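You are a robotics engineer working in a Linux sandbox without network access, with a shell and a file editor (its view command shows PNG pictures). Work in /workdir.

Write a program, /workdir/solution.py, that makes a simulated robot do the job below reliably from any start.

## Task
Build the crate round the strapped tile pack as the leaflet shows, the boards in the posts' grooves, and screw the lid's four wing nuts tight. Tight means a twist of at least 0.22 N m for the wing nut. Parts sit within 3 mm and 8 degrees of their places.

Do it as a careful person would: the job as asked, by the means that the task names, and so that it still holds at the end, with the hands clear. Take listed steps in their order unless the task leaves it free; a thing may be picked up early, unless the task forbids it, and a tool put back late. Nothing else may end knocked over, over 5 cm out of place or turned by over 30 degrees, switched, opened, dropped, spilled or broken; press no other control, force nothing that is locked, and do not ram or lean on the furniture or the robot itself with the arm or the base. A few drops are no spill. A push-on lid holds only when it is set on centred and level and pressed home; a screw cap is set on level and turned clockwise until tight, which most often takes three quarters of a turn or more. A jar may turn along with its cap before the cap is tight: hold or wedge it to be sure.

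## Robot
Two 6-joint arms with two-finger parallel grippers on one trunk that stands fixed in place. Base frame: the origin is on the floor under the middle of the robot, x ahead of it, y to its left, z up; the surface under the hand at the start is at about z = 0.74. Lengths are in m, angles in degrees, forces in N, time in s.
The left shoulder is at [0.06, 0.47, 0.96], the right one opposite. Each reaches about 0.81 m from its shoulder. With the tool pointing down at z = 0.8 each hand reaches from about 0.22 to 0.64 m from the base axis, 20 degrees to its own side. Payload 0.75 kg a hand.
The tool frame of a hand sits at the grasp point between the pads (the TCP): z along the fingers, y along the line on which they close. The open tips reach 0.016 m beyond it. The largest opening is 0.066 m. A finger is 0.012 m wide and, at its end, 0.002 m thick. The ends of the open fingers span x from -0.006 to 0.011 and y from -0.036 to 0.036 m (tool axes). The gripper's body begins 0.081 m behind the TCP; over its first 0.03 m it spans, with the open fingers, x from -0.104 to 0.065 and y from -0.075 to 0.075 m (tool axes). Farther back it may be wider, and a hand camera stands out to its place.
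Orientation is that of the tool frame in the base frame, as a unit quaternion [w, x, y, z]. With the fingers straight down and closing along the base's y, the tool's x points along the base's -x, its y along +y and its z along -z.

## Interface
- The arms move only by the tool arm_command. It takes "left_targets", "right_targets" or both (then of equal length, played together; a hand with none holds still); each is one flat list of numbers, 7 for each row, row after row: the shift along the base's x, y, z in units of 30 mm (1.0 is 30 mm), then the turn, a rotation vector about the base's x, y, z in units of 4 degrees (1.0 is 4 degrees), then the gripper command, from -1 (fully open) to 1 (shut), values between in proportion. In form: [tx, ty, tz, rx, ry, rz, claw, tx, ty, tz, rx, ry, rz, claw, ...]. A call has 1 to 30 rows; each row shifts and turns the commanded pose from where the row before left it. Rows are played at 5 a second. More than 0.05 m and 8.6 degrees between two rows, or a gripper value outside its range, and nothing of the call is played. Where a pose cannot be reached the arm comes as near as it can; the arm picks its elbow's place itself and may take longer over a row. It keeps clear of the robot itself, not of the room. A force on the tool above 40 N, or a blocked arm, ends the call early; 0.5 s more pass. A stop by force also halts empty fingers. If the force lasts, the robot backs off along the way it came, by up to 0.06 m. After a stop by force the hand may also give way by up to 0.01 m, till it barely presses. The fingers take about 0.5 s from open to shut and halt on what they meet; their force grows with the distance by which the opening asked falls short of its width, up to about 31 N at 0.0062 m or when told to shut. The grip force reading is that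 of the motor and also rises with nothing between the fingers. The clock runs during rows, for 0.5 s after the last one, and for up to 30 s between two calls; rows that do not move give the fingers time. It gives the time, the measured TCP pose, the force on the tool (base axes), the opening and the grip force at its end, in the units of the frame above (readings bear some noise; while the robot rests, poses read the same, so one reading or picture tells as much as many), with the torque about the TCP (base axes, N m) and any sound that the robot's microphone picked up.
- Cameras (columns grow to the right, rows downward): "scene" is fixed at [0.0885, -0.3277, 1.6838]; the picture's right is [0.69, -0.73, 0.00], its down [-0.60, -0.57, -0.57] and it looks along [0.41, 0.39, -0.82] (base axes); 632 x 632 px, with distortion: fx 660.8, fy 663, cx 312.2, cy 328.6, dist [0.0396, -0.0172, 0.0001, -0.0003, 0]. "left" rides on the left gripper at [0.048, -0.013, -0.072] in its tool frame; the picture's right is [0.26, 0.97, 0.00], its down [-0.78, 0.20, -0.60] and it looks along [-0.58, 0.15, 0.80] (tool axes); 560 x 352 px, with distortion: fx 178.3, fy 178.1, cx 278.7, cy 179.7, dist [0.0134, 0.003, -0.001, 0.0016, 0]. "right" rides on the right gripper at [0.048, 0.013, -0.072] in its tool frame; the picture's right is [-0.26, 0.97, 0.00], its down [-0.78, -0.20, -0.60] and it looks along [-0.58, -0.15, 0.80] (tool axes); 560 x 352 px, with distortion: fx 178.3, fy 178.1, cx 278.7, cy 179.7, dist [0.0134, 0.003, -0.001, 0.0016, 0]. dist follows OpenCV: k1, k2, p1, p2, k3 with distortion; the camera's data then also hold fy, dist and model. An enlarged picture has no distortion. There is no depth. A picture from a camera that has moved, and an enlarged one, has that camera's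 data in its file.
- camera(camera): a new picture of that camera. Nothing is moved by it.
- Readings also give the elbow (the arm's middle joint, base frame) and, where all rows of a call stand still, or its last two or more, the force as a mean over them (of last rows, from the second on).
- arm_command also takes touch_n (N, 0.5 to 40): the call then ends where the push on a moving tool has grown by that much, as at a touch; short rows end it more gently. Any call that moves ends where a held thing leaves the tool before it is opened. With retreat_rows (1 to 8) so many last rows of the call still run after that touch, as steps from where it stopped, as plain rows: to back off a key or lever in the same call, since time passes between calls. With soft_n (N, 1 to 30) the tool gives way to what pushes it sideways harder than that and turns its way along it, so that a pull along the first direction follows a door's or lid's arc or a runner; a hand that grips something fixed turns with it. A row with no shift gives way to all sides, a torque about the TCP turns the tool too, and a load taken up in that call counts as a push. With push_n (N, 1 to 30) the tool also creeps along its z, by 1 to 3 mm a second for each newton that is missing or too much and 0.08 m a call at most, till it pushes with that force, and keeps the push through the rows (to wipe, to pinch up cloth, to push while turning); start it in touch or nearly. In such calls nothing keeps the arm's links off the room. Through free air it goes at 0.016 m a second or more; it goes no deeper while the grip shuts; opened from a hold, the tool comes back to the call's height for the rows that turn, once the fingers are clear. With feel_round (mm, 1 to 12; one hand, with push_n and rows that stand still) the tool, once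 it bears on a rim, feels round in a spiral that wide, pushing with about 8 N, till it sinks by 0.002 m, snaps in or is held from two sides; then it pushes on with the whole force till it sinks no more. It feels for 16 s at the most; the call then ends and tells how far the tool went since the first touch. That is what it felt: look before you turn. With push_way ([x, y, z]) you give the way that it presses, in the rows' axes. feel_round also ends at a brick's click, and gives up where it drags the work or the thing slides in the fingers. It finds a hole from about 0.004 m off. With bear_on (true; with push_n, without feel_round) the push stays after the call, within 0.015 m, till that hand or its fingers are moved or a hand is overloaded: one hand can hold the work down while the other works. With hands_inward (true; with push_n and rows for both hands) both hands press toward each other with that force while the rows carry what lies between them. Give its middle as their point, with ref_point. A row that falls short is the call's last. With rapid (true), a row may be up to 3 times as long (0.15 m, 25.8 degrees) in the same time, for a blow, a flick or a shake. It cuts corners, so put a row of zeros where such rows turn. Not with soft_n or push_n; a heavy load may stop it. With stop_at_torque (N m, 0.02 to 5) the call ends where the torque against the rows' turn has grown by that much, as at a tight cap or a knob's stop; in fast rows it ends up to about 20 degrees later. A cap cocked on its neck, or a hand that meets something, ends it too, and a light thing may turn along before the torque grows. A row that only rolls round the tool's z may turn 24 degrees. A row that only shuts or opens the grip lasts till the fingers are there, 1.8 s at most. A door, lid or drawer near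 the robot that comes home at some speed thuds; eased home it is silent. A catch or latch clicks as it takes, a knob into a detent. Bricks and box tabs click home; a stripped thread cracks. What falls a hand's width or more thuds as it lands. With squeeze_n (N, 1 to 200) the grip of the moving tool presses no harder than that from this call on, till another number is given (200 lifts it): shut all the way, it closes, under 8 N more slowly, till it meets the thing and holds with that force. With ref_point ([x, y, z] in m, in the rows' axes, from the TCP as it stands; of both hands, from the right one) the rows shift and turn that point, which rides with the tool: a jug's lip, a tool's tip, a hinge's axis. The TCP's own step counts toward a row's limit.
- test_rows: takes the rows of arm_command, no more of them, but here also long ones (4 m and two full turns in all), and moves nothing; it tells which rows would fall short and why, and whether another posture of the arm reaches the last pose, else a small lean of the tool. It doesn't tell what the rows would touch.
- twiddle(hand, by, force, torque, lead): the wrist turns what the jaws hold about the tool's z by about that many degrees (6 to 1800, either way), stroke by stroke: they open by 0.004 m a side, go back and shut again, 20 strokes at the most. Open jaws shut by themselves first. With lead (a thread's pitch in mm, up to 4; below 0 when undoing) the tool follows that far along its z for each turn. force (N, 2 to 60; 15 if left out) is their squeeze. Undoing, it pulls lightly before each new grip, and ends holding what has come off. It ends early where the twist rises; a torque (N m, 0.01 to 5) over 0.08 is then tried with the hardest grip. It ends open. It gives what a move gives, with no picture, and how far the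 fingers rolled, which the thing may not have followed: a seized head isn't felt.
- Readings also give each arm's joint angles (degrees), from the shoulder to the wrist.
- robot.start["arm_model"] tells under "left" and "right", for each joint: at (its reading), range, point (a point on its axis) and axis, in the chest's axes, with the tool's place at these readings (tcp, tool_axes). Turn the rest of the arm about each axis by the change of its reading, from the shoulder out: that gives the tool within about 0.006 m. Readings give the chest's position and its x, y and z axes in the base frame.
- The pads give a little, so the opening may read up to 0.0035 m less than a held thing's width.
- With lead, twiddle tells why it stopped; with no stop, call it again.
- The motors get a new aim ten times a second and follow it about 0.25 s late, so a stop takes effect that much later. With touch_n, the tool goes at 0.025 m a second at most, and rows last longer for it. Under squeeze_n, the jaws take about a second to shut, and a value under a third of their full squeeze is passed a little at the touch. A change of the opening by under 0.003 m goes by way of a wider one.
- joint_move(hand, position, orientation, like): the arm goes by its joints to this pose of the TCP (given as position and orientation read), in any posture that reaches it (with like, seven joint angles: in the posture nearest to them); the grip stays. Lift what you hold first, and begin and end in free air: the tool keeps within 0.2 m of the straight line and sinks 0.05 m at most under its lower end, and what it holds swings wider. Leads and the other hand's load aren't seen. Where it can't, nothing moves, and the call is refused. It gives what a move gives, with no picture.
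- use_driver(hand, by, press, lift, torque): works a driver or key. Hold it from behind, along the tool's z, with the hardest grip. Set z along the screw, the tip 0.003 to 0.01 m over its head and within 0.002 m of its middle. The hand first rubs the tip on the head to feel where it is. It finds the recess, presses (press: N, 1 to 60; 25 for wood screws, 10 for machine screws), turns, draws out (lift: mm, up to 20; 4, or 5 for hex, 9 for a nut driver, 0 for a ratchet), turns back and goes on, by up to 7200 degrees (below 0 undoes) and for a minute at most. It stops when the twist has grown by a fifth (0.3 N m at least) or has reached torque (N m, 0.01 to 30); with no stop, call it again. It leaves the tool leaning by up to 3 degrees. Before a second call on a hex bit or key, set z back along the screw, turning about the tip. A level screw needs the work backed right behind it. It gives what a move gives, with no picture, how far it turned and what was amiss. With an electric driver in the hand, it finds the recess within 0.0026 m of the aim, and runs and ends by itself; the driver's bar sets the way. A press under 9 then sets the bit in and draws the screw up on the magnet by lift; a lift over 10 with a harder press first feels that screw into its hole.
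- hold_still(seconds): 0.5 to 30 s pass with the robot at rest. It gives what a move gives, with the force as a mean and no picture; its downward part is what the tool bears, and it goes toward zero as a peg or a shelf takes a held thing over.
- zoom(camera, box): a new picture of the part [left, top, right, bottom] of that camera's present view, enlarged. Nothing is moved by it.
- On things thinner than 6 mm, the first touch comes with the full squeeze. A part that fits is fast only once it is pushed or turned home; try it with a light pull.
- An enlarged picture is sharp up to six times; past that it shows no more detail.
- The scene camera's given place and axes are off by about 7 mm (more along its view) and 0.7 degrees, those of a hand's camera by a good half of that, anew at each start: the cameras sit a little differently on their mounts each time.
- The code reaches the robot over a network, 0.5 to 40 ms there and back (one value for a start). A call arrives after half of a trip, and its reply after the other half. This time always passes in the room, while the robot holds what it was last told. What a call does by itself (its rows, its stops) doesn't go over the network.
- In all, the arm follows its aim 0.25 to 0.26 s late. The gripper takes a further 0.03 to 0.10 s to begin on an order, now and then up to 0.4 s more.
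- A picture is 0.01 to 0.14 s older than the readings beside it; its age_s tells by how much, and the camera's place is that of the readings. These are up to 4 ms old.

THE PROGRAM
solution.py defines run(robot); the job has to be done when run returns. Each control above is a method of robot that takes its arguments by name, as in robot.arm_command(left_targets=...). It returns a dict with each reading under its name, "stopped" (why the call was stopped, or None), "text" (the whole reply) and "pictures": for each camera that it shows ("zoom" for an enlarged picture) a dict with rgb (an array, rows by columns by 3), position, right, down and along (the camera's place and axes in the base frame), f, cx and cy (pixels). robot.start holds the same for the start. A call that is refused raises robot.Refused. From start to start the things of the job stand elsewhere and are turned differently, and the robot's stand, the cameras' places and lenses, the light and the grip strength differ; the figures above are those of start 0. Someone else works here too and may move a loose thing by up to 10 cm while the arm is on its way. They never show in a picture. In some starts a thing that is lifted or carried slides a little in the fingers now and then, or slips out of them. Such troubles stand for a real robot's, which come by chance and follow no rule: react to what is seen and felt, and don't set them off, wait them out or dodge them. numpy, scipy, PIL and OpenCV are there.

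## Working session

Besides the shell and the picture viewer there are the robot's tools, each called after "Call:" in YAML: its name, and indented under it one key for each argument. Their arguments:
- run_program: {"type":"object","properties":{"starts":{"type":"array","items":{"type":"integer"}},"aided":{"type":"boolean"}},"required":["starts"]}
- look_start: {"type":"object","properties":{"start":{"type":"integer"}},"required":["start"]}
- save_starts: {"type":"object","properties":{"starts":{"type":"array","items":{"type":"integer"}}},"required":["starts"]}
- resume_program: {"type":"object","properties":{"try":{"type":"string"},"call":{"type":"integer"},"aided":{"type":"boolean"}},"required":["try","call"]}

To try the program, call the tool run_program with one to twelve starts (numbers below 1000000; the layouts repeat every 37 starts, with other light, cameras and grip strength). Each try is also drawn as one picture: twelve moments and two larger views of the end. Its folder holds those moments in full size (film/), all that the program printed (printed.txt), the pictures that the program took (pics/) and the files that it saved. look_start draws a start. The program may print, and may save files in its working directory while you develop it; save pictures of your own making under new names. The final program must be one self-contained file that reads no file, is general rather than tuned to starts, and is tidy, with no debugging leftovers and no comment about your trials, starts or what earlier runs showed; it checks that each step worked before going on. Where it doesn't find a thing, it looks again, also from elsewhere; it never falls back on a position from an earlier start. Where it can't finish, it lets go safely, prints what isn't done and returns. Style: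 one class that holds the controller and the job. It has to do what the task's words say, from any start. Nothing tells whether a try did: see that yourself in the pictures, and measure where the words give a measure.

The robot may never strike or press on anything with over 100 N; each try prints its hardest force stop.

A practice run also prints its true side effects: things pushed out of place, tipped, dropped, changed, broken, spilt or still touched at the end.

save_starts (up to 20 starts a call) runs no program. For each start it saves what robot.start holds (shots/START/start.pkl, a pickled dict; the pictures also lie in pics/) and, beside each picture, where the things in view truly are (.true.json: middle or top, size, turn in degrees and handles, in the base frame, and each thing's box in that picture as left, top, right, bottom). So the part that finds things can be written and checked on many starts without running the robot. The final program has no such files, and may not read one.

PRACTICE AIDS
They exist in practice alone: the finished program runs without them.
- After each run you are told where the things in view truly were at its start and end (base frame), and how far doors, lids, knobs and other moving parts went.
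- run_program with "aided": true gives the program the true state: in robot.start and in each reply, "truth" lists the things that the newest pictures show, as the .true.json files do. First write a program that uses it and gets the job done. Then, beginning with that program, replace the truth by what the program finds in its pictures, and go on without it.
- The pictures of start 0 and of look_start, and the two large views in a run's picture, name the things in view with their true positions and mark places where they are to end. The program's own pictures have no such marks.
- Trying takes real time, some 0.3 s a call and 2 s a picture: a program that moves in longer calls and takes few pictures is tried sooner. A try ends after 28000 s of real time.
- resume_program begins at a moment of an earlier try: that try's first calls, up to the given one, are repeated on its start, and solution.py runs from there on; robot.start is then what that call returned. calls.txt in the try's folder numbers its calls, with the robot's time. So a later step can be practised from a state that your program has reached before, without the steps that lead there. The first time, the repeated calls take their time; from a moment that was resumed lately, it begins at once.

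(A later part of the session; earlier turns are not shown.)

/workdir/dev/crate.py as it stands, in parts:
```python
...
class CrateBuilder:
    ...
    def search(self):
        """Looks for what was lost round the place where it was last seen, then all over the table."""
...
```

```bash
cd /workdir; cat src/h_job.py; cat dev/devc.py dev/whole.py src/build.sh
```

```text
    # ------------------------------------------------------------ the wing nuts

    def hold_over_rod(self, arm, put, gap, learn):
        """Opens or closes the jaws, and keeps the tool upright over the rod with its fingertips clear of the lid."""
        place = apply(self.base.T, put.S[:3, 3] + 0.025 * UP)
        q = joints_for(arm.stand, pose(place, turn_z(yaw_of(self.tool(arm))) @ turn_y(np.pi)))
        arm.trim[:5] += learn * np.clip(q - self.joints(arm), -DEG, DEG)[:5]
        arm.claw = claw_for(gap)
        self.send([(arm, [self.aim_for(arm, q, 0)])])

    def tighten(self, put):
        """Runs the nut down, with the half-open jaws as a spanner on its wings, until the twist is well over what is asked."""
        arm, idle = put.arm, []
        for stroke in range(24):
            self.hold_over_rod(arm, put, 0.052, 0)
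            self.roll(arm, STROKE[0] - arm.read[5], 22 * DEG if arm.aim_known else 8 * DEG)
            self.hold_over_rod(arm, put, 0.026, 0.5)
            stopped = self.roll(arm, STROKE[1] - arm.read[5], 16 * DEG if arm.aim_known else 8 * DEG, stop_at_torque=0.2)
            self.trace("stroke", arm, put, stopped)
            free = np.median(idle) if idle else 0.1
            if not stopped and arm.twist < free + 0.2:
                idle.append(arm.twist)
                continue
            self.hold_over_rod(arm, put, 0.026, 0)
            for _ in range(12):
                if arm.twist > free + TWIST:
                    return self.trace("tight", arm.twist, free)
                if arm.read[5] < 160 * DEG:
                    self.roll(arm, 4 * DEG, 2.1 * DEG)
                    self.trace("stroke", arm, put, None)
        raise RuntimeError("the nut does not get tight")

    def screw_on(self, put):
        """Starts the held nut, which is pressed on its rod, tightens it and checks that it is down on the lid."""
        arm, part = put.arm, put.arm.held
        self.roll(arm, STROKE[1] - arm.read[5], 12 * DEG)
        arm.held = None
        self.count_seated(part, put)
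        self.tighten(put)
        part.seat = pose(put.S[:3, 3], turn_z(yaw_of(inverse(self.base.T) @ self.tool(arm)) + 55 * DEG))
        self.roll(arm, -20 * DEG)
        self.hold_over_rod(arm, put, 0.052, 0)
        self.slide(arm, raised(self.tool(arm), 0.035), 0.008)
        fit, goal = self.measure(put, part, Record(shape=part.shape, T=self.base.T @ part.seat, spread=spread_of(2, 2, 0.5, 12)))
        self.trace("seated", fit, goal)

    # ------------------------------------------------------------ sliding the base into reach

    def ways_to_station(self):
        """Paths along the table that end with all rods of the base in reach from straight above, the best first."""
        start = np.array([*self.base.T[:2, 3], yaw_of(self.base.T)])
        steps = np.stack(np.meshgrid(np.arange(-36, 7), np.arange(-26, 27), np.arange(-20, 21), indexing="ij"), axis=-1)
        places, first = (start + steps * [0.01, 0.01, 5 * DEG]).reshape(-1, 3), np.flatnonzero(~steps.any(-1))[0]
        small = [part for part in self.loose if part.kind in ("post", "nut")]
        room = room_map(without(self.things(self.base), *small), 0)
        rim = np.array([point for point in footprint(BASE) if (np.abs(point) > BASE.high[:2] - MM).any()])
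        rooms = np.concatenate([looked_up(room, spread_on_table(some, rim)).min(1) for some in np.array_split(places, 20)])
        overhang = self.front - spread_on_table(places, BASE.corners)[..., 0].min(1)
        allowed = (rooms > min(0.006, rooms[first] - MM)) & (overhang < max(0.022, overhang[first] + MM))
        tolls = np.where(allowed, 0.03 + 1e-5 / (rooms + MM) ** 2, np.inf)
        costs, before = cheapest_paths(tolls.reshape(steps.shape[:3]), first)
        shoulders = np.array([arm.stand[:2, 3] for arm in self.arms])
        rods = np.linalg.norm(spread_on_table(places, BASE.rods)[:, :, None] - shoulders, axis=3).min(2).max(1)
        middle = np.linalg.norm(places[:, None, :2] - shoulders, axis=2).max(1)
        costs += np.maximum(rods - 0.5, 0) ** 2 * 500 + np.maximum(middle - 0.56, 0) * 15 + 0.04 / (rooms + 0.01)
        costs += np.maximum(overhang, 0) * 20 + np.abs(places[:, 2] - start[2]) * 0.5 + np.where(rods < 0.564, 0, np.inf)
        costs[first] -= 1.5
        ways = []
        for last in np.argsort(costs)[:300]:
            cells = [last]
            while before[cells[0]] >= 0:
                cells.insert(0, before[cells[0]])
            swept = spread_on_table(places[cells[1:]], rim)
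            hits = [part for part in small if np.linalg.norm(swept - part.T[:2, 3], axis=2).min(initial=1) < 0.036]
            ways.append(Record(cost=costs[last] + 0.5 * len(hits), path=[on_table(*place) for place in places[cells]], hits=hits))
        return easiest_first(ways)

    def pinches_for(self, path):
        """For each arm a hold on a rod of the base, and the joint angles with which it follows the path; or None.

        Where the tools cannot turn as far as the base does, the rods turn between the fingers.
        """
        heights, own_heights = height_map(self.things(), ROOMY), height_map([self.base], ROOMY)
        holds = [way for arm in self.arms for way in easiest_first(
            Record(arm=arm, hold=hold, cost=self.take_effort(arm, hold, path[0], heights)) for hold in ROD_HOLDS)]
        for lag in (0, 0.5, 1):
            ways = {arm.hand: [] for arm in self.arms}
            for way in holds:
                rod, stand = pose([*way.hold.corner, 0]), way.arm.stand
                poses = [T @ rod @ pose(R=turn_z(lag * yaw_of(inverse(T) @ path[0]))) @ inverse(rod) @ way.hold.G for T in path]
                way.joints = [joints_for(stand, T) for T in poses]
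                if (all(map(within_reach, way.joints)) and self.reach(way.arm, raised(poses[-1], 0.04)) is not None
                        and all(rise_to_clear(own_heights, apply(path[0] @ inverse(T), arm_points(stand, q, way.hold.opening))) < 0
                                for T, q in zip(path[::-3], way.joints[::-3]))):
                    way.balls = [arm_balls(stand, q) for q in way.joints[:1] + way.joints[::-3]]
                    ways[way.arm.hand].append(way)
            for left, right in sorted(itertools.product(*ways.values()), key=lambda pair: pair[0].cost + pair[1].cost):
                if left.hold.corner != right.hold.corner and all(room_between(a, b) > 0.02 for a, b in zip(left.balls, right.balls)):
                    return left, right
        return None

    def slide_base(self, path, pinches):
        """Takes the base by two of its rods and slides it along the path."""
        for k, way in enumerate(pinches):
            self.hover(way.arm, self.base, way.hold, other_yields=k == 0)
        for way in pinches:
            self.grasp(way.arm, self.base, way.hold)
        self.follow(*((way.arm, way.joints[1:]) for way in pinches), learn=0)
        self.base.T = path[-1]
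        for way in pinches:
            self.set_gap(way.arm, way.hold.opening)
        for way in pinches:
            self.slide(way.arm, raised(self.tool(way.arm), 0.04), 0.008)
        self.refit(pinches[0].arm, self.base)

    def bring_base(self):
        """Slides the base to where the hands can work on all of it, and stands small parts out of its way first."""
        for way in self.ways_to_station()[::10]:
            pinches = len(way.path) > 1 and self.pinches_for(way.path)
            if pinches is not None:
                break
        else:
            raise RuntimeError("there is no way to bring the base into reach")
        self.trace("station", way, pinches)
        crate = Record(shape=CRATE, T=way.path[-1])
        taken = [crate, *(Record(shape=BASE, T=T) for T in way.path)]
        heights = height_map([*self.things(self.base), crate], ROOMY)
        nuts = [part for part in without(self.loose, *way.hits) if part.kind == "nut" and not self.ways_to_take(part, heights)]
        parts = way.hits + nuts
        while parts:
            self.make_room(parts)
            parts = without(parts, self.relay(parts, taken=taken))
        if pinches:
            self.slide_base(way.path, pinches)

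    # ------------------------------------------------------------ the job

    def free_seats(self, seats):
        return without(seats, *(part.place for part in self.seated))

    def fill_seat(self, seats):
        """Puts one part into one of the seats, by way of the table where no single hold will do."""
        if not seats:
            return
        seats = [seat for seat in seats if seat.kind == seats[0].kind]
        parts = [part for part in self.loose if part.kind == seats[0].kind]
        self.make_room(parts)
        puts = self.ways_to_seat(seats)
        if not puts or not parts:
            raise RuntimeError("no %s can be brought to its place" % seats[0].kind)
        plan = self.direct_plan(parts, puts) or self.direct_plan([self.relay(parts, puts)], puts)
        if not plan:
            raise RuntimeError("the %s is out of reach" % seats[0].kind)
        self.trace("plan", plan)
        self.pick(plan.take.arm, plan.part, plan.take.hold)
        self.approach(plan.put)
        goal = self.enter(plan.put)
        if plan.part.kind == "nut":
            self.screw_on(plan.put)
        else:
            self.let_down(plan.put, goal)

    def prepare(self):
        self.scan_for_base()
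        self.learn_arms()

    def empty_hands(self):
        """Stands what a hand holds on the table, and opens fingers that are shut on nothing."""
        for arm in self.arms:
            if arm.held:
                self.rise(arm)
                plan = self.relay_plan(arm.held, [Record(arm=arm, hold=arm.hold, cost=0)])
                if plan is None:
                    raise RuntimeError("there is no room to put the %s down" % arm.held.kind)
                self.set_down(arm, plan.T)
            elif arm.claw == 1:
                self.set_gap(arm, arm.gap + 0.02)

    def persist(self, step):
        """Takes a step. Where it goes wrong, empties the hands, looks for what is lost, and takes it anew."""
        for _ in range(5):
            try:
                self.empty_hands()
                if self.lost:
                    self.search()
                return step()
            except (RuntimeError, self.robot.Refused) as error:
                self.trace("trouble", error)
                trouble = error
        raise RuntimeError(trouble)

    def stand_clear(self):
        for arm in self.arms:
            self.park(arm)

    def build(self):
        """Does the whole job, or else stops safely and tells what is not done."""
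        try:
            for step in (self.prepare, self.survey, self.find_front, self.bring_base):
                self.persist(step)
            for _, seats in STEPS:
                while self.free_seats(seats):
                    self.persist(lambda: self.fill_seat(self.free_seats(seats)))
        except RuntimeError as error:
            print("Not done: %s, because %s." % (", ".join(name for name, seats in STEPS if self.free_seats(seats)), error))
        self.lost = None
        try:
            self.persist(self.stand_clear)
        except RuntimeError as error:
            print("The hands are not parked, because %s." % error)


def run(robot):
    CrateBuilder(robot).build()
from exp import *
import os,sys
class Counting:
    def __init__(s,robot,n=0): s._r=robot; s.n=n; s.start=robot.start; s.Refused=robot.Refused; s.time=robot.start['time']; s.last=robot.start
    def __getattr__(s,k):
        f=getattr(s._r,k)
        def g(*a,**kw):
            s.n+=1; r=f(*a,**kw); s.time=r.get('time',s.time); s.last=r if 'left_contact_force' in r else s.last; s.truth=r.get('truth') or getattr(s,'truth',None); return r
        return g
def dump(c):
    os.makedirs('ck',exist_ok=True)
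    pickle.dump({k:v for k,v in vars(c).items() if k not in('robot','log')},open('ck/%d.pkl'%c.robot.n,'wb'))
def load(cls,robot,path):
    c=cls.__new__(cls); vars(c).update(pickle.load(open(path,'rb'))); c.robot=Counting(robot,int(os.path.basename(path)[:-4]))
    c.base.shape=BASE
    for p in c.seated: p.place=min((s for _,ss in STEPS for s in ss if s.kind==p.kind),key=lambda s:np.linalg.norm((s.poses[0]-p.seat)[:3,3]))
    for p in c.loose+c.seated: p.shape=KINDS[p.kind].shape
    return c
def f1(x): return np.array2string(np.asarray(x,float),precision=1,suppress_small=True,separator=' ').replace('\n','')
def pc(A,B):
    x=pose_change(inverse(A)@B); return f1(x[:3]/MM)+f1(x[3:]/DEG)
class Dev(CrateBuilder):
    pics=True; keep=False
    def say(c,*a,loud=False):
        open('log.txt','a').write(' '.join(map(str,['%d %.0fs'%(c.robot.n,c.robot.time),*a]))+'\n')
        if loud: print('%d %.0fs'%(c.robot.n,c.robot.time),*a,flush=True)
    def shot(c,tag,ims,n=2):
        if c.pics:
            os.makedirs('dbg',exist_ok=True); save('dbg/%04d_%s.jpg'%(c.robot.n,tag),ims,n)
    def trace(c,tag,*a):
        if tag=='calibrated': c.say(a[0].hand,a[1],'err max %.1f'%a[2].max())
        elif tag=='survey': pickle.dump([slim(v) for v in a[0] if v],open('survey%d.pkl'%c.robot.n,'wb'))
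        elif tag=='over': c.say('  over',f1(a[0]/MM),f1(a[1]/DEG))
        elif tag=='refit':
            v,part,fit,others=a; c.say('refit',part.kind,pc(part.T,fit.T),'%.2f/%.2f/%d'%(fit.score,fit.weakest,fit.count)); c.shot(tag,[draw(v,fit.shape,fit.T,others=others)],1)
        elif tag=='grip':
            v,arm,fit=a; c.say('grip',arm.hand,pc(c.load(arm).T,fit.T),'%.2f/%.2f/%d'%(fit.score,fit.weakest,fit.count)); c.shot(tag,[draw(v,fit.shape,fit.T)],1)
        elif tag=='measure':
            fits,things,others,views,arm=a
            if c.keep: os.makedirs('ms',exist_ok=True); pickle.dump(dict(things=things,others=others,views=[slim(v) for v in views],tool=c.tool(arm),hold=arm.hold),open('ms/%d.pkl'%c.robot.n,'wb'))
            c.say('measure',' | '.join(pc(t.T,f.T)+' %.2f/%d'%(f.score,f.count) for f,t in zip(fits,things)),'cam',pc(c.camera(c.arms[0]) if apart(c.camera(c.arms[0]),fits[0].views[-1].camera)[0]<0.05 else c.camera(c.arms[1]),fits[0].views[-1].camera))
            ims=[]
            if c.pics:
                for v in fits[0].views:
                    im=v.rgb.copy()
                    for k,f in enumerate(fits): draw(v,f.shape,f.T,im,[(0,255,255),(0,255,0),(255,0,255),(255,0,255)][min(k,3)],others=[*others,*fits[:k],*fits[k+1:]])
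                    ims.append(im)
            c.shot(tag,ims)
        elif tag=='seated': c.say('seated',pc(a[1],a[0].T),'%.2f'%a[0].score)
        elif tag in('align','grasp','shut','down'): c.say(tag,f1(np.asarray(a[0])/MM))
        elif tag=='sight': pass
        elif tag=='stock':
            name,guess,close,fit,others=a; c.say('stock',name,f1([*fit.T[:2,3]/MM,yaw_of(fit.T)/DEG]),'wide %.2f/%.2f close %.2f/%.2f n %.2f'%(guess.score,guess.weakest,fit.score,fit.weakest,fit.count/len(fit.shape.points)))
            os.makedirs('st',exist_ok=True); pickle.dump(dict(name=name,guess=Record(T=guess.T,score=guess.score),close=slim(close),T=fit.T,score=fit.score,weakest=fit.weakest,n=fit.count/len(fit.shape.points),others=others),open('st/%d.pkl'%c.robot.n,'wb'))
        elif tag=='plan':
            p=a[0]; dump(c); c.say('PLAN',p.part.kind,p.put.arm.hand,'tilt',p.put.hold.tilt,f1(p.put.S[:3,3]/MM),'from',f1(p.part.T[:2,3]/MM),'short %.0f cost %.1f'%(p.put.short/MM,p.cost))
        elif tag=='relay':
            p=a[0]; dump(c); c.say('RELAY',p.part.kind,p.take.arm.hand,'tilt',p.take.hold.tilt,f1(p.part.T[:2,3]/MM),f1(p.T[:2,3]/MM),'cost %.1f'%p.cost)
        elif tag=='station':
            w,pins=a; dump(c); c.say('STATION',*[f1([*T[:2,3]/MM,yaw_of(T)/DEG]) for T in (w.path[0],w.path[-1])],'cost %.1f'%w.cost,[p.kind for p in w.hits],[(p.hold.corner,'%.1f'%p.cost) for p in pins or []],'front %.3f'%c.front)
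        elif tag=='stroke':
            arm,put,st=a; c.say('stroke',f1((c.tool(arm)[:3,3]-apply(c.base.T,put.S[:3,3]))/MM),'q5 %.0f twist %.2f gap %.1f'%(arm.read[5]/DEG,arm.twist,arm.gap/MM),st or '')
        elif tag=='trouble':
            import traceback; c.say('TROUBLE',a[0],[f.name for f in traceback.extract_tb(a[0].__traceback__)][1:],loud=True)
        else: c.say(tag,*a)
def begin(robot,cls=Dev):
    if robot.start['time']>0: return load(cls,robot,open('/workdir/dev/resume.txt').read().strip())
    return cls(Counting(robot))
import sys; sys.path.insert(0,'/workdir/dev')
from devc import *
def run(robot):
    c=begin(robot); t=time.process_time()
    try: c.build()
    finally:
        dump(c); c.say('seated',len(c.seated),'cpu %.0f'%(time.process_time()-t),loud=True)
cd /workdir/src; cat [a-z]_*.py > ../dev/crate.py
```

```bash
cd /workdir; grep -n "PLAN nut" runs/042_start*/log.txt | head -40; awk '/PLAN nut/{f=1} f' runs/042_start3/log.txt | cut -c1-220 | head -90
```

```text
runs/042_start1/log.txt:510:848 981s PLAN nut right tilt 0 [-75. -55. 140.] from [ 513.8 -177.5] short 0 cost 4.0
runs/042_start1/log.txt:591:974 1125s PLAN nut right tilt 0 [-75. -55. 140.] from [ 450.8 -149.5] short 0 cost 3.8
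runs/042_start1/log.txt:692:1117 1283s PLAN nut right tilt 0 [-75. -55. 140.] from [ 449.9 -149.2] short 0 cost 3.6
runs/042_start1/log.txt:793:1259 1439s PLAN nut right tilt 0 [-75. -55. 140.] from [ 451.4 -149.1] short 0 cost 3.4
runs/042_start11/log.txt:433:732 873s PLAN nut right tilt 0 [ 75.  55. 140.] from [ 412.1 -466.6] short 0 cost 2.5
runs/042_start14/log.txt:447:759 972s PLAN nut right tilt 0 [ 75. -55. 140.] from [ 385.6 -275.3] short 0 cost 3.5
runs/042_start26/log.txt:565:946 1104s PLAN nut right tilt 0 [-75.  55. 140.] from [ 452.8 -467.4] short 0 cost 2.5
runs/042_start26/log.txt:610:1073 1380s PLAN nut right tilt 0 [-75. -55. 140.] from [ 301.4 -384.7] short 0 cost 2.5
runs/042_start26/log.txt:614:1081 1396s PLAN nut right tilt 0 [-75. -55. 140.] from [ 300.5 -386.3] short 0 cost 2.5
runs/042_start26/log.txt:617:1082 1402s PLAN nut right tilt 0 [-75. -55. 140.] from [ 300.5 -386.3] short 0 cost 2.5
runs/042_start3/log.txt:495:826 1013s PLAN nut right tilt 0 [ 75.  55. 140.] from [ 609.5 -449.4] short 0 cost 2.5
826 1013s PLAN nut right tilt 0 [ 75.  55. 140.] from [ 609.5 -449.4] short 0 cost 2.5
828 1019s refit nut [-0.5 -0.1  0.5][0.1 0.2 0.2] 0.52/0.43/143
830 1022s   over [[-0.2  2.  -3.2]] [0.4 0.4 0.1]
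831 1024s   over [[-1.   0.3 -0.3]] [-0.1  0.1 -0.4]
832 1024s refit nut [-0.  -0.1  0.1][ 0.3  0.3 -0. ] 0.52/0.44/141
833 1025s grasp [-0.7 -0.4  0.8]
834 1026s shut 36.6
836 1028s grip right [-0.2 -0.4  0.9][-0.   0.1 -0.1] 0.51/0.43/115
839 1035s grip right [-0.2  0.1 -0.1][ 0.4  0.1 -0.1] 0.51/0.42/115
842 1035s measure [-2.2 -0.3  1. ][-0.2 -0.   0.2] 0.50/691 | [-0.1  0.4 -0.6][ 0.3  0.  -0. ] 0.50/234 | [-1.5 -0.5  0.9][ 0.  -0.2  0.2] 0.70/739 cam [0. 0. 0.][0. 0. 0.]
842 1035s align [[-2.   2.8 15.1]]
843 1038s   over [[ 0.4 -1.  -2.8]] [ 0.2  0.1 -0.1]
844 1040s   over [[ 0.2  0.4 -0.6]] [-0.3 -0.1 -0.2]
845 1040s grip right [-0.1 -0.2  0.3][-0.2  0.  -0.1] 0.51/0.42/115
848 1040s measure [0.  0.2 1.8][-0.1  0.   0. ] 0.51/659 | [-0.2 -0.1  0.1][-0.1  0.1 -0.1] 0.51/230 | [ 0.8 -0.2  1.8][ 0.1 -0.1 -0. ] 0.64/728 cam [0. 0. 0.][0. 0. 0.]
848 1040s align [[-0.5  0.4  5.1]]
850 1043s grip right [-0.2 -0.   0. ][ 0.1  0.1 -0.1] 0.53/0.46/115
853 1043s measure [ 0.2 -0.9  1.2][-0.2  0.1 -0.1] 0.52/670 | [-0.1  0.1 -0.2][ 0.1  0.1 -0.1] 0.50/230 | [ 1.  -1.   1.2][ 0.  -0.2 -0.1] 0.66/702 cam [0. 0. 0.][0. 0. 0.]
853 1043s align [[ 0.5 -0.3 -2.5]]
858 1059s stroke [-2.9  0.4 22.4] q5 144 twist 0.05 gap 26.1 
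862 1068s stroke [-0.1 -2.5 25.1] q5 145 twist 0.05 gap 26.2 
866 1078s stroke [-1.8 -1.  26.6] q5 145 twist 0.08 gap 26.4 
870 1088s stroke [-0.7 -1.9 29.7] q5 144 twist 0.07 gap 26.7 
874 1097s stroke [-0.6 -2.5 32.1] q5 145 twist 0.08 gap 25.7 
878 1106s stroke [ 0.3 -2.  34.9] q5 145 twist 0.05 gap 25.6 
882 1116s stroke [ 0.1 -1.5 36. ] q5 144 twist 0.09 gap 25.8 
886 1125s stroke [-0.3 -2.4 35.9] q5 145 twist 0.09 gap 26.0 
890 1134s stroke [-0.1  0.4 37.1] q5 145 twist 0.00 gap 25.8 
894 1143s stroke [-0.6 -0.5 36.7] q5 145 twist 0.03 gap 25.8 
898 1152s stopped stopped in row 8 (right hand): the torque grew by the amount asked; the commanded pose is now the measured one
898 1152s stroke [-0.4 -2.6 28.8] q5 49 twist -0.04 gap 25.9 stopped in row 8 (right hand): the torque grew by the amount asked; the commanded pose is now the measured one
899 1155s tight 0.53265202564743 0.05980225639805134
906 1163s measure [-1.9  3.2  1.2][ 0.   0.1 -0.7] 0.08/394 | [ 0.  -2.4  1.4][-0.3  0.2  4.7] 0.41/502 | [-0.1 -0.6 -0.7][-0.3  0.1  0.3] 0.05/625 cam [0. 0. 0.][0. 0. 0.]
906 1163s TROUBLE the crate is not where it was ['<lambda>', 'fill_seat', 'screw_on', 'measure', 'lose']
916 1185s refit base [ 18.9 131.2   2.4][  0.3  -0.3 -17. ] 0.25/0.04/1540
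921 1199s TROUBLE the crate is not to be seen ['search', 'find_crate']
930 1220s refit base [ 18.8 132.    2.3][  0.4  -0.3 -17. ] 0.26/0.05/1540
935 1234s TROUBLE the crate is not to be seen ['search', 'find_crate']
944 1254s refit base [ 19.1 131.8   2.4][  0.4  -0.3 -17. ] 0.26/0.04/1541
949 1268s TROUBLE the crate is not to be seen ['search', 'find_crate']
958 1288s refit base [ 19.2 131.3   2.5][  0.4  -0.2 -17. ] 0.26/0.05/1537
963 1302s TROUBLE the crate is not to be seen ['search', 'find_crate']
965 1312s seated 15 cpu 171
```

```bash
cd /workdir; cat dev/exp.py | head -120; cat dev/ed.py dev/m.py dev/t_plans.py; ls dev runs | head -120
```

```text
from aid import *
NAMES={'crate base':'base','strapped tile pack':'pack','grooved post':'post','long side board':'long board','short side board':'short board','crate lid':'lid','wing nut':'nut'}
def report(c,truth):
    for t in truth:
        k=NAMES[t['name']]; T=tpose(t); c2=[p.T for p in c.loose if p.kind==k] if k!='base' else [c.base.T]
        if not c2: print(k,'NONE'); continue
        P=min(c2,key=lambda P:apart(P,T)[0]); e=(P-T)[:2,3]/MM; a=wrapped(yaw_of(P)-yaw_of(T),KINDS[k].period)/DEG
        if np.hypot(*e)>9 or abs(a)>3 or k=='base': print(k,'err',e,'%.1f'%a)
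    print('missing',{k:c.missing(k) for k in HOLDS if c.missing(k)},'fixtures',len(c.fixtures),'least',{k:round(float(min([p.score for p in c.loose if p.kind==k],default=0)),2) for k in HOLDS})
def sub(f,pairs):
    s=open(f).read()
    for a,b in pairs:
        assert a in s,(f,a)
        s=s.replace(a,b)
    open(f,'w').write(s)
def cut(f,a,b,new):
    s=open(f).read(); i=s.index(a); j=len(s) if b is None else s.index(b,i)
    open(f,'w').write(s[:i]+new+s[j:])
import sys,numpy as np
from PIL import Image
from aid import save
n=int(sys.argv[1]); ims=[np.array(Image.open(f).convert('RGB')) for f in sys.argv[2:]]
save('/workdir/dev/a.png',ims,n)
from devc import *
import glob,re
class R:
    start={'time':1}; Refused=Exception
for d in sorted(glob.glob('../runs/%s_start*'%sys.argv[1])):
    L=open(d+'/log.txt').read().split('\n'); idx=[i for i,l in enumerate(L) if ' PLAN ' in l or ' RELAY ' in l]+[len(L)]
    for i,j in zip(idx,idx[1:]):
        if ' PLAN ' not in L[i]: continue
        n=int(L[i].split()[0]); c=load(Dev,R(),d+'/ck/%d.pkl'%n)
        m=re.search(r'PLAN (.*) (left|right) tilt (\S+) \[(.*?)\]',L[i]); kind,hand,tilt,S=m[1],m[2],int(m[3]),np.array(m[4].split(),float)*MM
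        seats=[s for _,ss in STEPS for s in ss if s.kind==kind and np.linalg.norm(s.poses[0][:3,3]-S)<MM]
        puts=c.ways_to_seat(seats); mine=[p for p in puts if p.arm.hand==hand and p.hold.tilt==tilt]
        if not mine: continue
        p=mine[0]; T=c.base.T@p.S@p.hold.G; e=p.seat.mouth-p.S[2,3]
        q=[joints_for(p.arm.stand,raised(T,h))[2]/DEG for h in (p.short,e+p.seat.hover)]
        body=L[i:j]; ov=sum(' over' in l for l in body); st=sum(' stopped' in l and 'force' in l for l in body); me=sum(' measure' in l for l in body)
        if q[1]<62 or st or ov>24: print(d[-7:],n,kind,hand,'tilt',tilt,'q2 %.0f %.0f'%tuple(q),'cost %.1f best %.1f'%(p.cost,puts[0].cost),'over',ov,'meas',me,'STOPS %d'%st if st else '')
dev:
__pycache__
a.png
aid.py
b.png
c.png
crate.py
d1.py
d2.py
data.py
devc.py
ed.py
exp.py
fits.pkl
geo.pkl
k1.py
k2.py
kin.py
lay.py
lay0.png
lay1.png
lin.pkl
m.py
mont.py
mont0.png
mont18.png
mont27.png
mont9.png
plot.py
resume.txt
src_v1
t1.py
t2.py
t3.py
t4.py
t5.py
t_plans.py
t_post.py
t_reach.py
t_st.py
t_sv.py
v1.py
v2.py
v3.py
v4.py
v5.py
v6.py
v7.py
vis.py
whole.py

runs:
003_start7
004_start7
005_start13
005_start8
006_start13
006_start16
006_start29
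006_start8
007_start8
008_start12
008_start32
009_start32
010_start12
011_start12
012_start12
013_start0
013_start12
014_start1
014_start20
014_start25
014_start3
014_start30
014_start33
014_start36
014_start6
015_start10
015_start25
016_start25
017_start10
018_start10
019_start10
020_start10
021_start10
022_start10
023_start10
024_start10
025_start10
026_start10
027_start10
028_start10
029_start10
030_start10
031_start0
031_start14
031_start2
031_start26
031_start32
031_start5
032_start14
032_start26
033_start10
034_start14
034_start26
035_start26
036_start26
037_start26
038_start26
039_start26
040_start26
041_start14
042_start1
042_start11
042_start14
042_start15
042_start17
042_start26
042_start3
042_start4
```

```bash
cd /workdir; sed -n 510,592p runs/042_start1/log.txt | grep -v "grip right" | cut -c1-200 | head -64; sed -n 893,960p runs/042_start1/log.txt | grep -v "grip right\|over" | cut -c1-200 | head -50
```

```text
848 981s PLAN nut right tilt 0 [-75. -55. 140.] from [ 513.8 -177.5] short 0 cost 4.0
850 988s refit nut [0.5 0.5 0.8][-0.2 -0.1 -1.1] 0.45/0.41/142
852 991s   over [[-0.6  0.1 -5.2]] [0.  0.1 0.3]
853 993s   over [[-0.1  0.5  1. ]] [ 0.1 -0.1 -0.3]
854 993s refit nut [-0.  -0.1 -0. ][ 0.3 -0.   1.4] 0.42/0.33/142
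855 994s grasp [-0.7 -2.9  3.4]
856 996s shut 36.6
866 1015s measure [-0.9  1.  -0.1][ 0.1  0.4 -0. ] 0.48/584 | [0. 0. 0.][-0.  -0.1 -0.1] 0.51/332 | [0.7 2.2 0.9][-0.2  0.1  0.1] 0.68/696 cam [0. 0. 0.][0. 0. 0.]
866 1015s align [[ 2.  -1.9 17.9]]
867 1018s   over [[-0.1  0.6 -3.1]] [-0.3  0.1 -0.1]
868 1020s   over [[ 0.5 -0.9 -0.3]] [ 0.   0.3 -0.1]
869 1021s   over [[-0.   0.3 -0.4]] [ 0.1 -0.  -0. ]
873 1021s measure [-0.1 -0.5 -0.9][0.1 0.2 0. ] 0.49/522 | [-0.1 -0.6 -0.9][-0.5 -0.1 -0.1] 0.49/354 | [0.9 1.4 1.9][ 0.  -0.1  0. ] 0.68/651 cam [0. 0. 0.][0. 0. 0.]
873 1021s align [[-0.9 -0.7  5.8]]
874 1024s   over [[-0.   0.2  2.7]] [ 0.1 -0.2 -0.2]
875 1026s   over [[ 1.2 -0.4  1.8]] [-0.1  0.1  0.1]
876 1028s   over [[-0.2  0.3 -2.6]] [-0.2  0.1  0.3]
877 1030s   over [[-0.2  0.7  1.9]] [-0.   0.1  0. ]
878 1031s   over [[-0.9 -0.8 -6.8]] [0.  0.2 0. ]
879 1033s   over [[-1.3  0.4  2.7]] [ 0.  -0.1  0. ]
880 1035s   over [[ 0.7 -0.7 -0.4]] [0.1 0.1 0. ]
884 1035s measure [-1.1  0.6 -1.1][-0.   0.3  0.2] 0.49/545 | [0.1 0.5 0.6][ 0.9 -0.1 -0.2] 0.47/364 | [0.2 2.6 0.9][-0.3  0.   0.2] 0.66/690 cam [0. 0. 0.][0. 0. 0.]
884 1035s align [[-0.5  0.5  6.2]]
889 1038s measure [-1.2 -0.3 -1.3][ 0.1  0.3 -0.1] 0.50/524 | [0.  0.1 0.1][-0.  -0.1 -0.1] 0.48/362 | [0.1 1.5 0.8][-0.2 -0.  -0. ] 0.63/662 cam [0. 0. 0.][0. 0. 0.]
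889 1038s align [[-0.7  0.4 -1.1]]
894 1045s measure [-1.1  0.3 -1. ][0.1 0.3 0.1] 0.51/524 | [0. 0. 0.][-0.1 -0.1 -0.1] 0.46/362 | [0.3 1.8 0.8][-0.1  0.   0.2] 0.65/659 cam [0. 0. 0.][0. 0. 0.]
894 1045s align [[-0.7  0.4 -1.2]]
899 1047s measure [-1.7 -0.3 -1.2][0.1 0.4 0.1] 0.51/527 | [0.  0.3 0.3][ 0.3 -0.1 -0.2] 0.46/362 | [-0.2  1.4  0.7][-0.2  0.1  0.2] 0.66/668 cam [0. 0. 0.][0. 0. 0.]
899 1047s align [[-0.8  0.5  2.7]]
904 1050s measure [-0.7  0.3 -1.4][ 0.1  0.3 -0. ] 0.50/523 | [0.  0.3 0.3][ 0.5 -0.1 -0.1] 0.48/364 | [0.7 1.8 0.8][-0.1  0.   0.1] 0.64/658 cam [0. 0. 0.][0. 0. 0.]
904 1050s align [[-0.7  0.2 -0.5]]
909 1057s measure [-0.9  0.3 -1.2][ 0.1  0.3 -0. ] 0.50/521 | [ 0.  -0.2 -0.3][-0.5 -0.1 -0.1] 0.48/362 | [0.4 1.8 0.9][-0.1 -0.1  0.1] 0.64/660 cam [0. 0. 0.][0. 0. 0.]
909 1057s align [[-0.6  0.1 -1. ]]
914 1059s measure [-0.9  0.1 -1.1][0.1 0.3 0.1] 0.47/549 | [0.  0.2 0.3][ 0.3 -0.1 -0.1] 0.46/364 | [0.5 1.9 0.9][-0.2  0.   0.2] 0.66/680 cam [0. 0. 0.][0. 0. 0.]
914 1059s align [[-0.9 -0.6  6.8]]
919 1062s measure [-0.9 -0.2 -1.5][ 0.1  0.3 -0.1] 0.50/521 | [ 0.  -0.5 -0.6][-1.  -0.1 -0.1] 0.46/368 | [0.5 1.5 0.8][-0.1  0.   0. ] 0.64/655 cam [0. 0. 0.][0. 0. 0.]
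919 1062s align [[-0.8  0.4 -0.8]]
924 1069s measure [-1.3 -0.3 -1.2][0.1 0.3 0.2] 0.50/489 | [0.  0.2 0.2][ 0.1 -0.1 -0.1] 0.45/370 | [-0.1  1.3  1. ][-0.1 -0.   0.3] 0.64/655 cam [0. 0. 0.][0. 0. 0.]
924 1069s align [[-0.9  0.4 -0.9]]
929 1072s measure [-2.  -0.2 -1.1][-0.   0.3  0. ] 0.50/541 | [ 0.1 -0.2 -0.3][-0.4 -0.1 -0.1] 0.46/370 | [-0.7  1.7  0.8][-0.3  0.   0.3] 0.65/694 cam [0. 0. 0.][0. 0. 0.]
929 1072s align [[-0.7  1.1  7.8]]
934 1074s measure [-1.  -0.1 -1.5][0.1 0.3 0. ] 0.51/521 | [ 0.  -0.3 -0.6][-0.4 -0.1 -0.1] 0.47/374 | [0.1 1.7 0.8][-0.   0.   0.2] 0.64/669 cam [0. 0. 0.][0. 0. 0.]
934 1074s align [[-0.9  0.4 -0.9]]
939 1081s measure [-0.8  0.5 -1. ][ 0.2  0.3 -0. ] 0.52/520 | [ 0.1 -0.2 -0.3][-0.4 -0.1 -0.1] 0.46/374 | [0.2 2.1 0.9][-0.  -0.1  0.3] 0.65/667 cam [0. 0. 0.][0. 0. 0.]
939 1081s align [[-0.8  0.4 -1.2]]
944 1084s measure [-1.8 -0.6 -1.1][ 0.   0.4 -0. ] 0.50/483 | [ 0.1 -0.1 -0.2][-0.1 -0.1 -0.1] 0.47/374 | [-0.6  1.2  0.4][-0.2  0.1  0.3] 0.65/708 cam [0. 0. 0.][0. 0. 0.]
944 1084s align [[-1.1  1.   8.1]]
945 1087s   over [[ 1.5 -1.7 -2.7]] [0.1 0.1 0.1]
946 1088s   over [[-0.3  1.3  2.3]] [-0.   0.1  0.1]
947 1090s   over [[-0.4  1.5  1.6]] [ 0.  -0.1 -0.3]
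948 1092s   over [[-1.1  0.7  0.1]] [ 0.2  0.1 -0.1]
949 1094s   over [[ 0.2 -0.2  0.6]] [-0.2 -0.1 -0.3]
953 1094s measure [0.2 0.1 0. ][ 0.2  0.1 -0.1] 0.51/526 | [-0.1 -0.5 -1. ][-0.1 -0.  -0.1] 0.45/374 | [0.9 2.1 2.9][ 0.1 -0.2  0.2] 0.65/651 cam [0. 0. 0.][0. 0. 0.]
953 1094s align [[-0.8 -0.6  3. ]]
958 1096s measure [-0.9  0.5 -1.3][ 0.1  0.3 -0.1] 0.51/520 | [ 0.  -0.3 -0.5][-0.4 -0.  -0.1] 0.47/374 | [0.3 2.5 0.9][-0.1  0.   0.2] 0.64/669 cam [0. 0. 0.][0. 0. 0.]
958 1096s align [[-0.8  0.4 -1. ]]
963 1103s measure [-0.5  0.7 -1.1][ 0.1  0.3 -0.1] 0.53/519 | [ 0.1 -0.3 -0.6][-0.4 -0.1 -0.1] 0.48/376 | [0.5 2.6 0.9][-0.1 -0.   0.2] 0.66/680 cam [0. 0. 0.][0. 0. 0.]
963 1103s align [[-0.9  0.3 -1.1]]
964 1106s TROUBLE the nut does not go in ['<lambda>', 'fill_seat', 'enter']
970 1120s   over [[ 0.3  0.1 -2.8]] [ 0.1  0.  -0.2]
974 1125s refit nut [-0.1 -0.   0.6][-0.  -0.1  0.8] 0.45/0.38/142
974 1125s PLAN nut right tilt 0 [-75. -55. 140.] from [ 450.8 -149.5] short 0 cost 3.8
977 1128s refit nut [-0.   0.3  0.4][-0.1 -0.1 -1. ] 0.47/0.42/141
```

```bash
cd /workdir; cat > dev/t_stats.py <<'E'
import glob,re,sys,collections
st=collections.defaultdict(list)
for d in sorted(glob.glob('/workdir/runs/%s_start*'%sys.argv[1])):
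    L=open(d+'/log.txt').read().split('\n'); idx=[i for i,l in enumerate(L) if ' PLAN ' in l or ' RELAY ' in l]+[len(L)]
    for i,j in zip(idx,idx[1:]):
        m=re.search(r'(PLAN|RELAY) (.*) (left|right) tilt (\S+)',L[i]); body=L[i:j]
        tr=[l for l in body if 'TROUBLE' in l]
        k=sum(' align' in l for l in body)
        st[m[1],m[2]].append('%s%s'%(k if m[1]=='PLAN' else 'r', '!(%s:%s)'%(d.split('start')[1],L[i].split()[0]) if tr else ''))
for k,v in st.items(): print(k,' '.join(v))
E
python3 dev/t_stats.py 042; cd dev; cat t_reach.py; python3 t_plans.py 042
```

```text
('PLAN', 'pack') 3 3 3 4 3 3 3 3 3 3
('PLAN', 'post') 3 3 4 3 3 3 3 3 3 3 3 3 3 3 0!(15:225) 3 1!(15:284) 0!(15:315) 0!(15:339) 0!(15:368) 3 3 2 4 3 3 0!(26:388) 3 3 3 3 3 3 3 3 3 3 4 3 0!(7:348) 3 3 4 3 3
('PLAN', 'short board') 4 3 4 3 3 3 3 4 3 3 3 3 3 3 4 0!(26:689) 4 4 3 3 3 4 3 1!(4:626) 0!(4:662) 5 3 3 3 3 0!(7:692) 0!(7:739) 3 3 3 0!(9:573) 0!(9:602) 3
('PLAN', 'long board') 3 7 3 8 3 5 3 8 3 4 4 3 3 7 3 4 3 3 15 4 3 8 4 5 3 8!(7:543) 3 4 3 0!(9:711)
('PLAN', 'lid') 15 4 3 9 4 4!(4:927)
('PLAN', 'nut') 18!(1:848) 18!(1:974) 18!(1:1117) 4!(1:1259) 3!(11:732) 1!(14:759) 3!(26:946) 0!(26:1073) 0!(26:1081) 0!(26:1082) 3!(3:826)
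('RELAY', 'short board') r r r r r
('RELAY', 'post') r!(17:305) r!(17:337) r!(17:372) r r r r r r r r r
('RELAY', 'nut') r
from t_st import *
ims=[]
for s in range(37):
    c=make(s); out=[]
    for t in c.things():
        if t.shape is not PLATE: t.T=pose([float(sys.argv[1]),0,0])@t.T
    c0=mapim(c); c.base.T=on_table(0.1,0,0)
    while c.loose:
        h=height_map(c.things(),ROOMY); ok=[(p,c.ways_to_take(p,h)) for p in c.loose]; ok=[(p,w) for p,w in ok if w]
        if not ok: break
        c.loose=without(c.loose,*[p for p,w in ok])
    for p in c.loose:
        out.append('%s %s'%(p.kind,[f1(apply(inverse(p.T),a.stand[:3,3])[:2]/MM) for a in c.arms]))
    if out: print(s,out); ims.append(label(c0,str(s)))
save('a.png',ims,3)
_start1 282 post left tilt 0 q2 74 55 cost 0.0 best 0.0 over 7 meas 4 
_start1 518 short board right tilt 20 q2 52 39 cost 2.0 best 0.0 over 15 meas 5 
_start1 570 short board right tilt 60 q2 37 31 cost 6.8 best 0.0 over 9 meas 4 
_start1 725 lid right tilt 50 q2 43 39 cost 4.5 best 0.0 over 17 meas 16 
_start1 848 nut right tilt 0 q2 39 32 cost 1.5 best 0.0 over 18 meas 18 
_start1 974 nut right tilt 0 q2 42 36 cost 1.3 best 0.0 over 38 meas 18 
_start1 1117 nut right tilt 0 q2 44 39 cost 1.1 best 0.0 over 38 meas 18 
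_start1 1259 nut right tilt 0 q2 47 42 cost 0.9 best 0.0 over 16 meas 7 
start11 250 post left tilt 20 q2 79 62 cost 0.9 best 0.0 over 4 meas 4 
start11 287 post left tilt 40 q2 58 39 cost 3.5 best 0.4 over 4 meas 4 
start11 368 short board right tilt 40 q2 44 32 cost 6.5 best 2.2 over 5 meas 4 
start11 446 long board left tilt 0 q2 64 49 cost 0.4 best 0.4 over 8 meas 6 
start11 539 short board right tilt -40 q2 44 34 cost 4.4 best 0.0 over 6 meas 5 
start11 619 long board left tilt 0 q2 60 49 cost 0.4 best 0.4 over 9 meas 9 
start11 686 lid right tilt 0 q2 50 44 cost 0.7 best 0.0 over 6 meas 5 
start11 732 nut right tilt 0 q2 65 61 cost 0.0 best 0.0 over 5 meas 6 
start14 295 post left tilt 10 q2 75 57 cost 0.4 best 0.4 over 11 meas 4 
start14 522 short board right tilt 20 q2 53 41 cost 1.9 best 0.0 over 9 meas 4 
start14 720 lid right tilt 30 q2 49 44 cost 2.3 best 0.0 over 3 meas 4 
start14 759 nut right tilt 0 q2 45 40 cost 1.0 best 0.0 over 12 meas 2 
start15 188 post left tilt 10 q2 66 45 cost 1.1 best 0.9 over 4 meas 4 
start15 225 post left tilt 20 q2 73 56 cost 0.9 best 0.0 over 3 meas 1 STOPS 1
start15 247 post left tilt 20 q2 73 56 cost 0.9 best 0.0 over 5 meas 4 
start15 284 post left tilt -30 q2 55 30 cost 3.5 best 0.8 over 3 meas 2 STOPS 1
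start15 315 post left tilt -30 q2 55 31 cost 3.4 best 0.8 over 3 meas 2 STOPS 2
start15 339 post left tilt -30 q2 55 31 cost 3.4 best 0.8 over 4 meas 5 STOPS 5
start15 368 post left tilt -30 q2 55 31 cost 3.4 best 0.8 over 3 meas 1 STOPS 1
start17 225 post left tilt 0 q2 67 46 cost 0.6 best 0.4 over 7 meas 4 
start17 265 post left tilt 30 q2 71 54 cost 1.6 best 0.0 over 9 meas 4 STOPS 1
start26 312 post left tilt 0 q2 72 53 cost 0.2 best 0.2 over 4 meas 4 
start26 350 post left tilt 20 q2 66 45 cost 1.5 best 0.0 over 5 meas 4 
start26 388 post left tilt 30 q2 57 34 cost 3.0 best 0.0 over 5 meas 2 STOPS 2
start26 493 short board right tilt 10 q2 52 37 cost 3.9 best 2.2 over 3 meas 4 
start26 529 long board left tilt 0 q2 70 57 cost 0.0 best 0.0 over 5 meas 4 
start26 569 long board left tilt -10 q2 62 48 cost 1.2 best 0.1 over 12 meas 8 
start26 728 short board right tilt 10 q2 51 37 cost 1.6 best 0.0 over 8 meas 5 
start26 773 long board left tilt 0 q2 67 57 cost 0.0 best 0.0 over 7 meas 4 
start26 814 long board left tilt 10 q2 57 46 cost 1.0 best 0.1 over 8 meas 5 
start26 1081 nut right tilt 0 q2 83 80 cost 0.0 best 0.0 over 0 meas 1 STOPS 1
_start3 241 post left tilt 0 q2 67 45 cost 0.7 best 0.4 over 5 meas 4 
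_start3 339 post right tilt 10 q2 76 58 cost 0.4 best 0.4 over 3 meas 4 
_start3 423 short board right tilt 40 q2 44 32 cost 6.6 best 2.2 over 5 meas 4 
_start3 461 long board left tilt 0 q2 70 57 cost 0.0 best 0.0 over 6 meas 4 
_start3 502 long board left tilt -10 q2 57 41 cost 1.7 best 1.2 over 8 meas 4 
_start3 584 short board right tilt -40 q2 44 33 cost 4.4 best 0.0 over 7 meas 4 
_start3 625 long board left tilt 0 q2 69 59 cost 0.0 best 0.0 over 13 meas 16 
_start3 731 long board left tilt 20 q2 65 56 cost 0.9 best 0.9 over 5 meas 5 
_start3 775 lid right tilt 10 q2 62 57 cost 0.4 best 0.4 over 10 meas 5 
_start3 826 nut right tilt 0 q2 63 59 cost 0.0 best 0.0 over 4 meas 6 
_start4 385 short board left tilt 20 q2 66 56 cost 3.0 best 2.0 over 16 meas 5 
_start4 626 short board right tilt 30 q2 45 31 cost 3.2 best 0.0 over 8 meas 3 STOPS 2
_start4 662 short board right tilt 30 q2 45 31 cost 3.2 best 0.0 over 4 meas 1 STOPS 1
_start4 686 short board right tilt 30 q2 45 31 cost 3.2 best 0.0 over 23 meas 7 STOPS 1
_start4 927 lid right tilt 40 q2 49 45 cost 2.9 best 0.0 over 9 meas 5 
_start7 249 post left tilt 0 q2 72 52 cost 0.2 best 0.2 over 4 meas 5 
_start7 291 post left tilt 10 q2 65 43 cost 1.2 best 0.0 over 5 meas 4 
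_start7 348 post right tilt 10 q2 76 58 cost 0.4 best 0.4 over 3 meas 1 STOPS 1
_start7 370 post right tilt 10 q2 76 58 cost 0.4 best 0.4 over 3 meas 4 
_start7 464 short board left tilt 20 q2 68 59 cost 3.2 best 2.2 over 5 meas 4 
_start7 543 long board left tilt 0 q2 52 32 cost 1.5 best 1.0 over 29 meas 12 STOPS 3
_start7 692 short board left tilt 20 q2 66 57 cost 0.9 best 0.0 over 12 meas 2 STOPS 1
_start7 739 short board left tilt 0 q2 103 95 cost 0.0 best 0.0 over 0 meas 1 STOPS 1
_start9 291 post left tilt 10 q2 69 49 cost 0.8 best 0.8 over 3 meas 4 
_start9 327 post left tilt 30 q2 58 36 cost 2.8 best 0.6 over 6 meas 4 
_start9 366 short board right tilt 0 q2 67 56 cost 2.2 best 2.2 over 4 meas 4 
_start9 404 short board right tilt 20 q2 66 56 cost 3.2 best 3.2 over 6 meas 4 
_start9 486 long board left tilt -10 q2 54 36 cost 2.0 best 0.0 over 10 meas 5 
_start9 535 short board right tilt 0 q2 67 57 cost 0.0 best 0.0 over 5 meas 4 
_start9 573 short board right tilt 20 q2 66 56 cost 0.9 best 0.9 over 2 meas 1 
_start9 602 short board right tilt 20 q2 66 56 cost 0.9 best 0.9 over 4 meas 1 
_start9 633 short board right tilt 20 q2 66 57 cost 0.9 best 0.9 over 7 meas 4 
_start9 711 long board left tilt 10 q2 49 34 cost 1.8 best 0.0 over 0 meas 0 
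```

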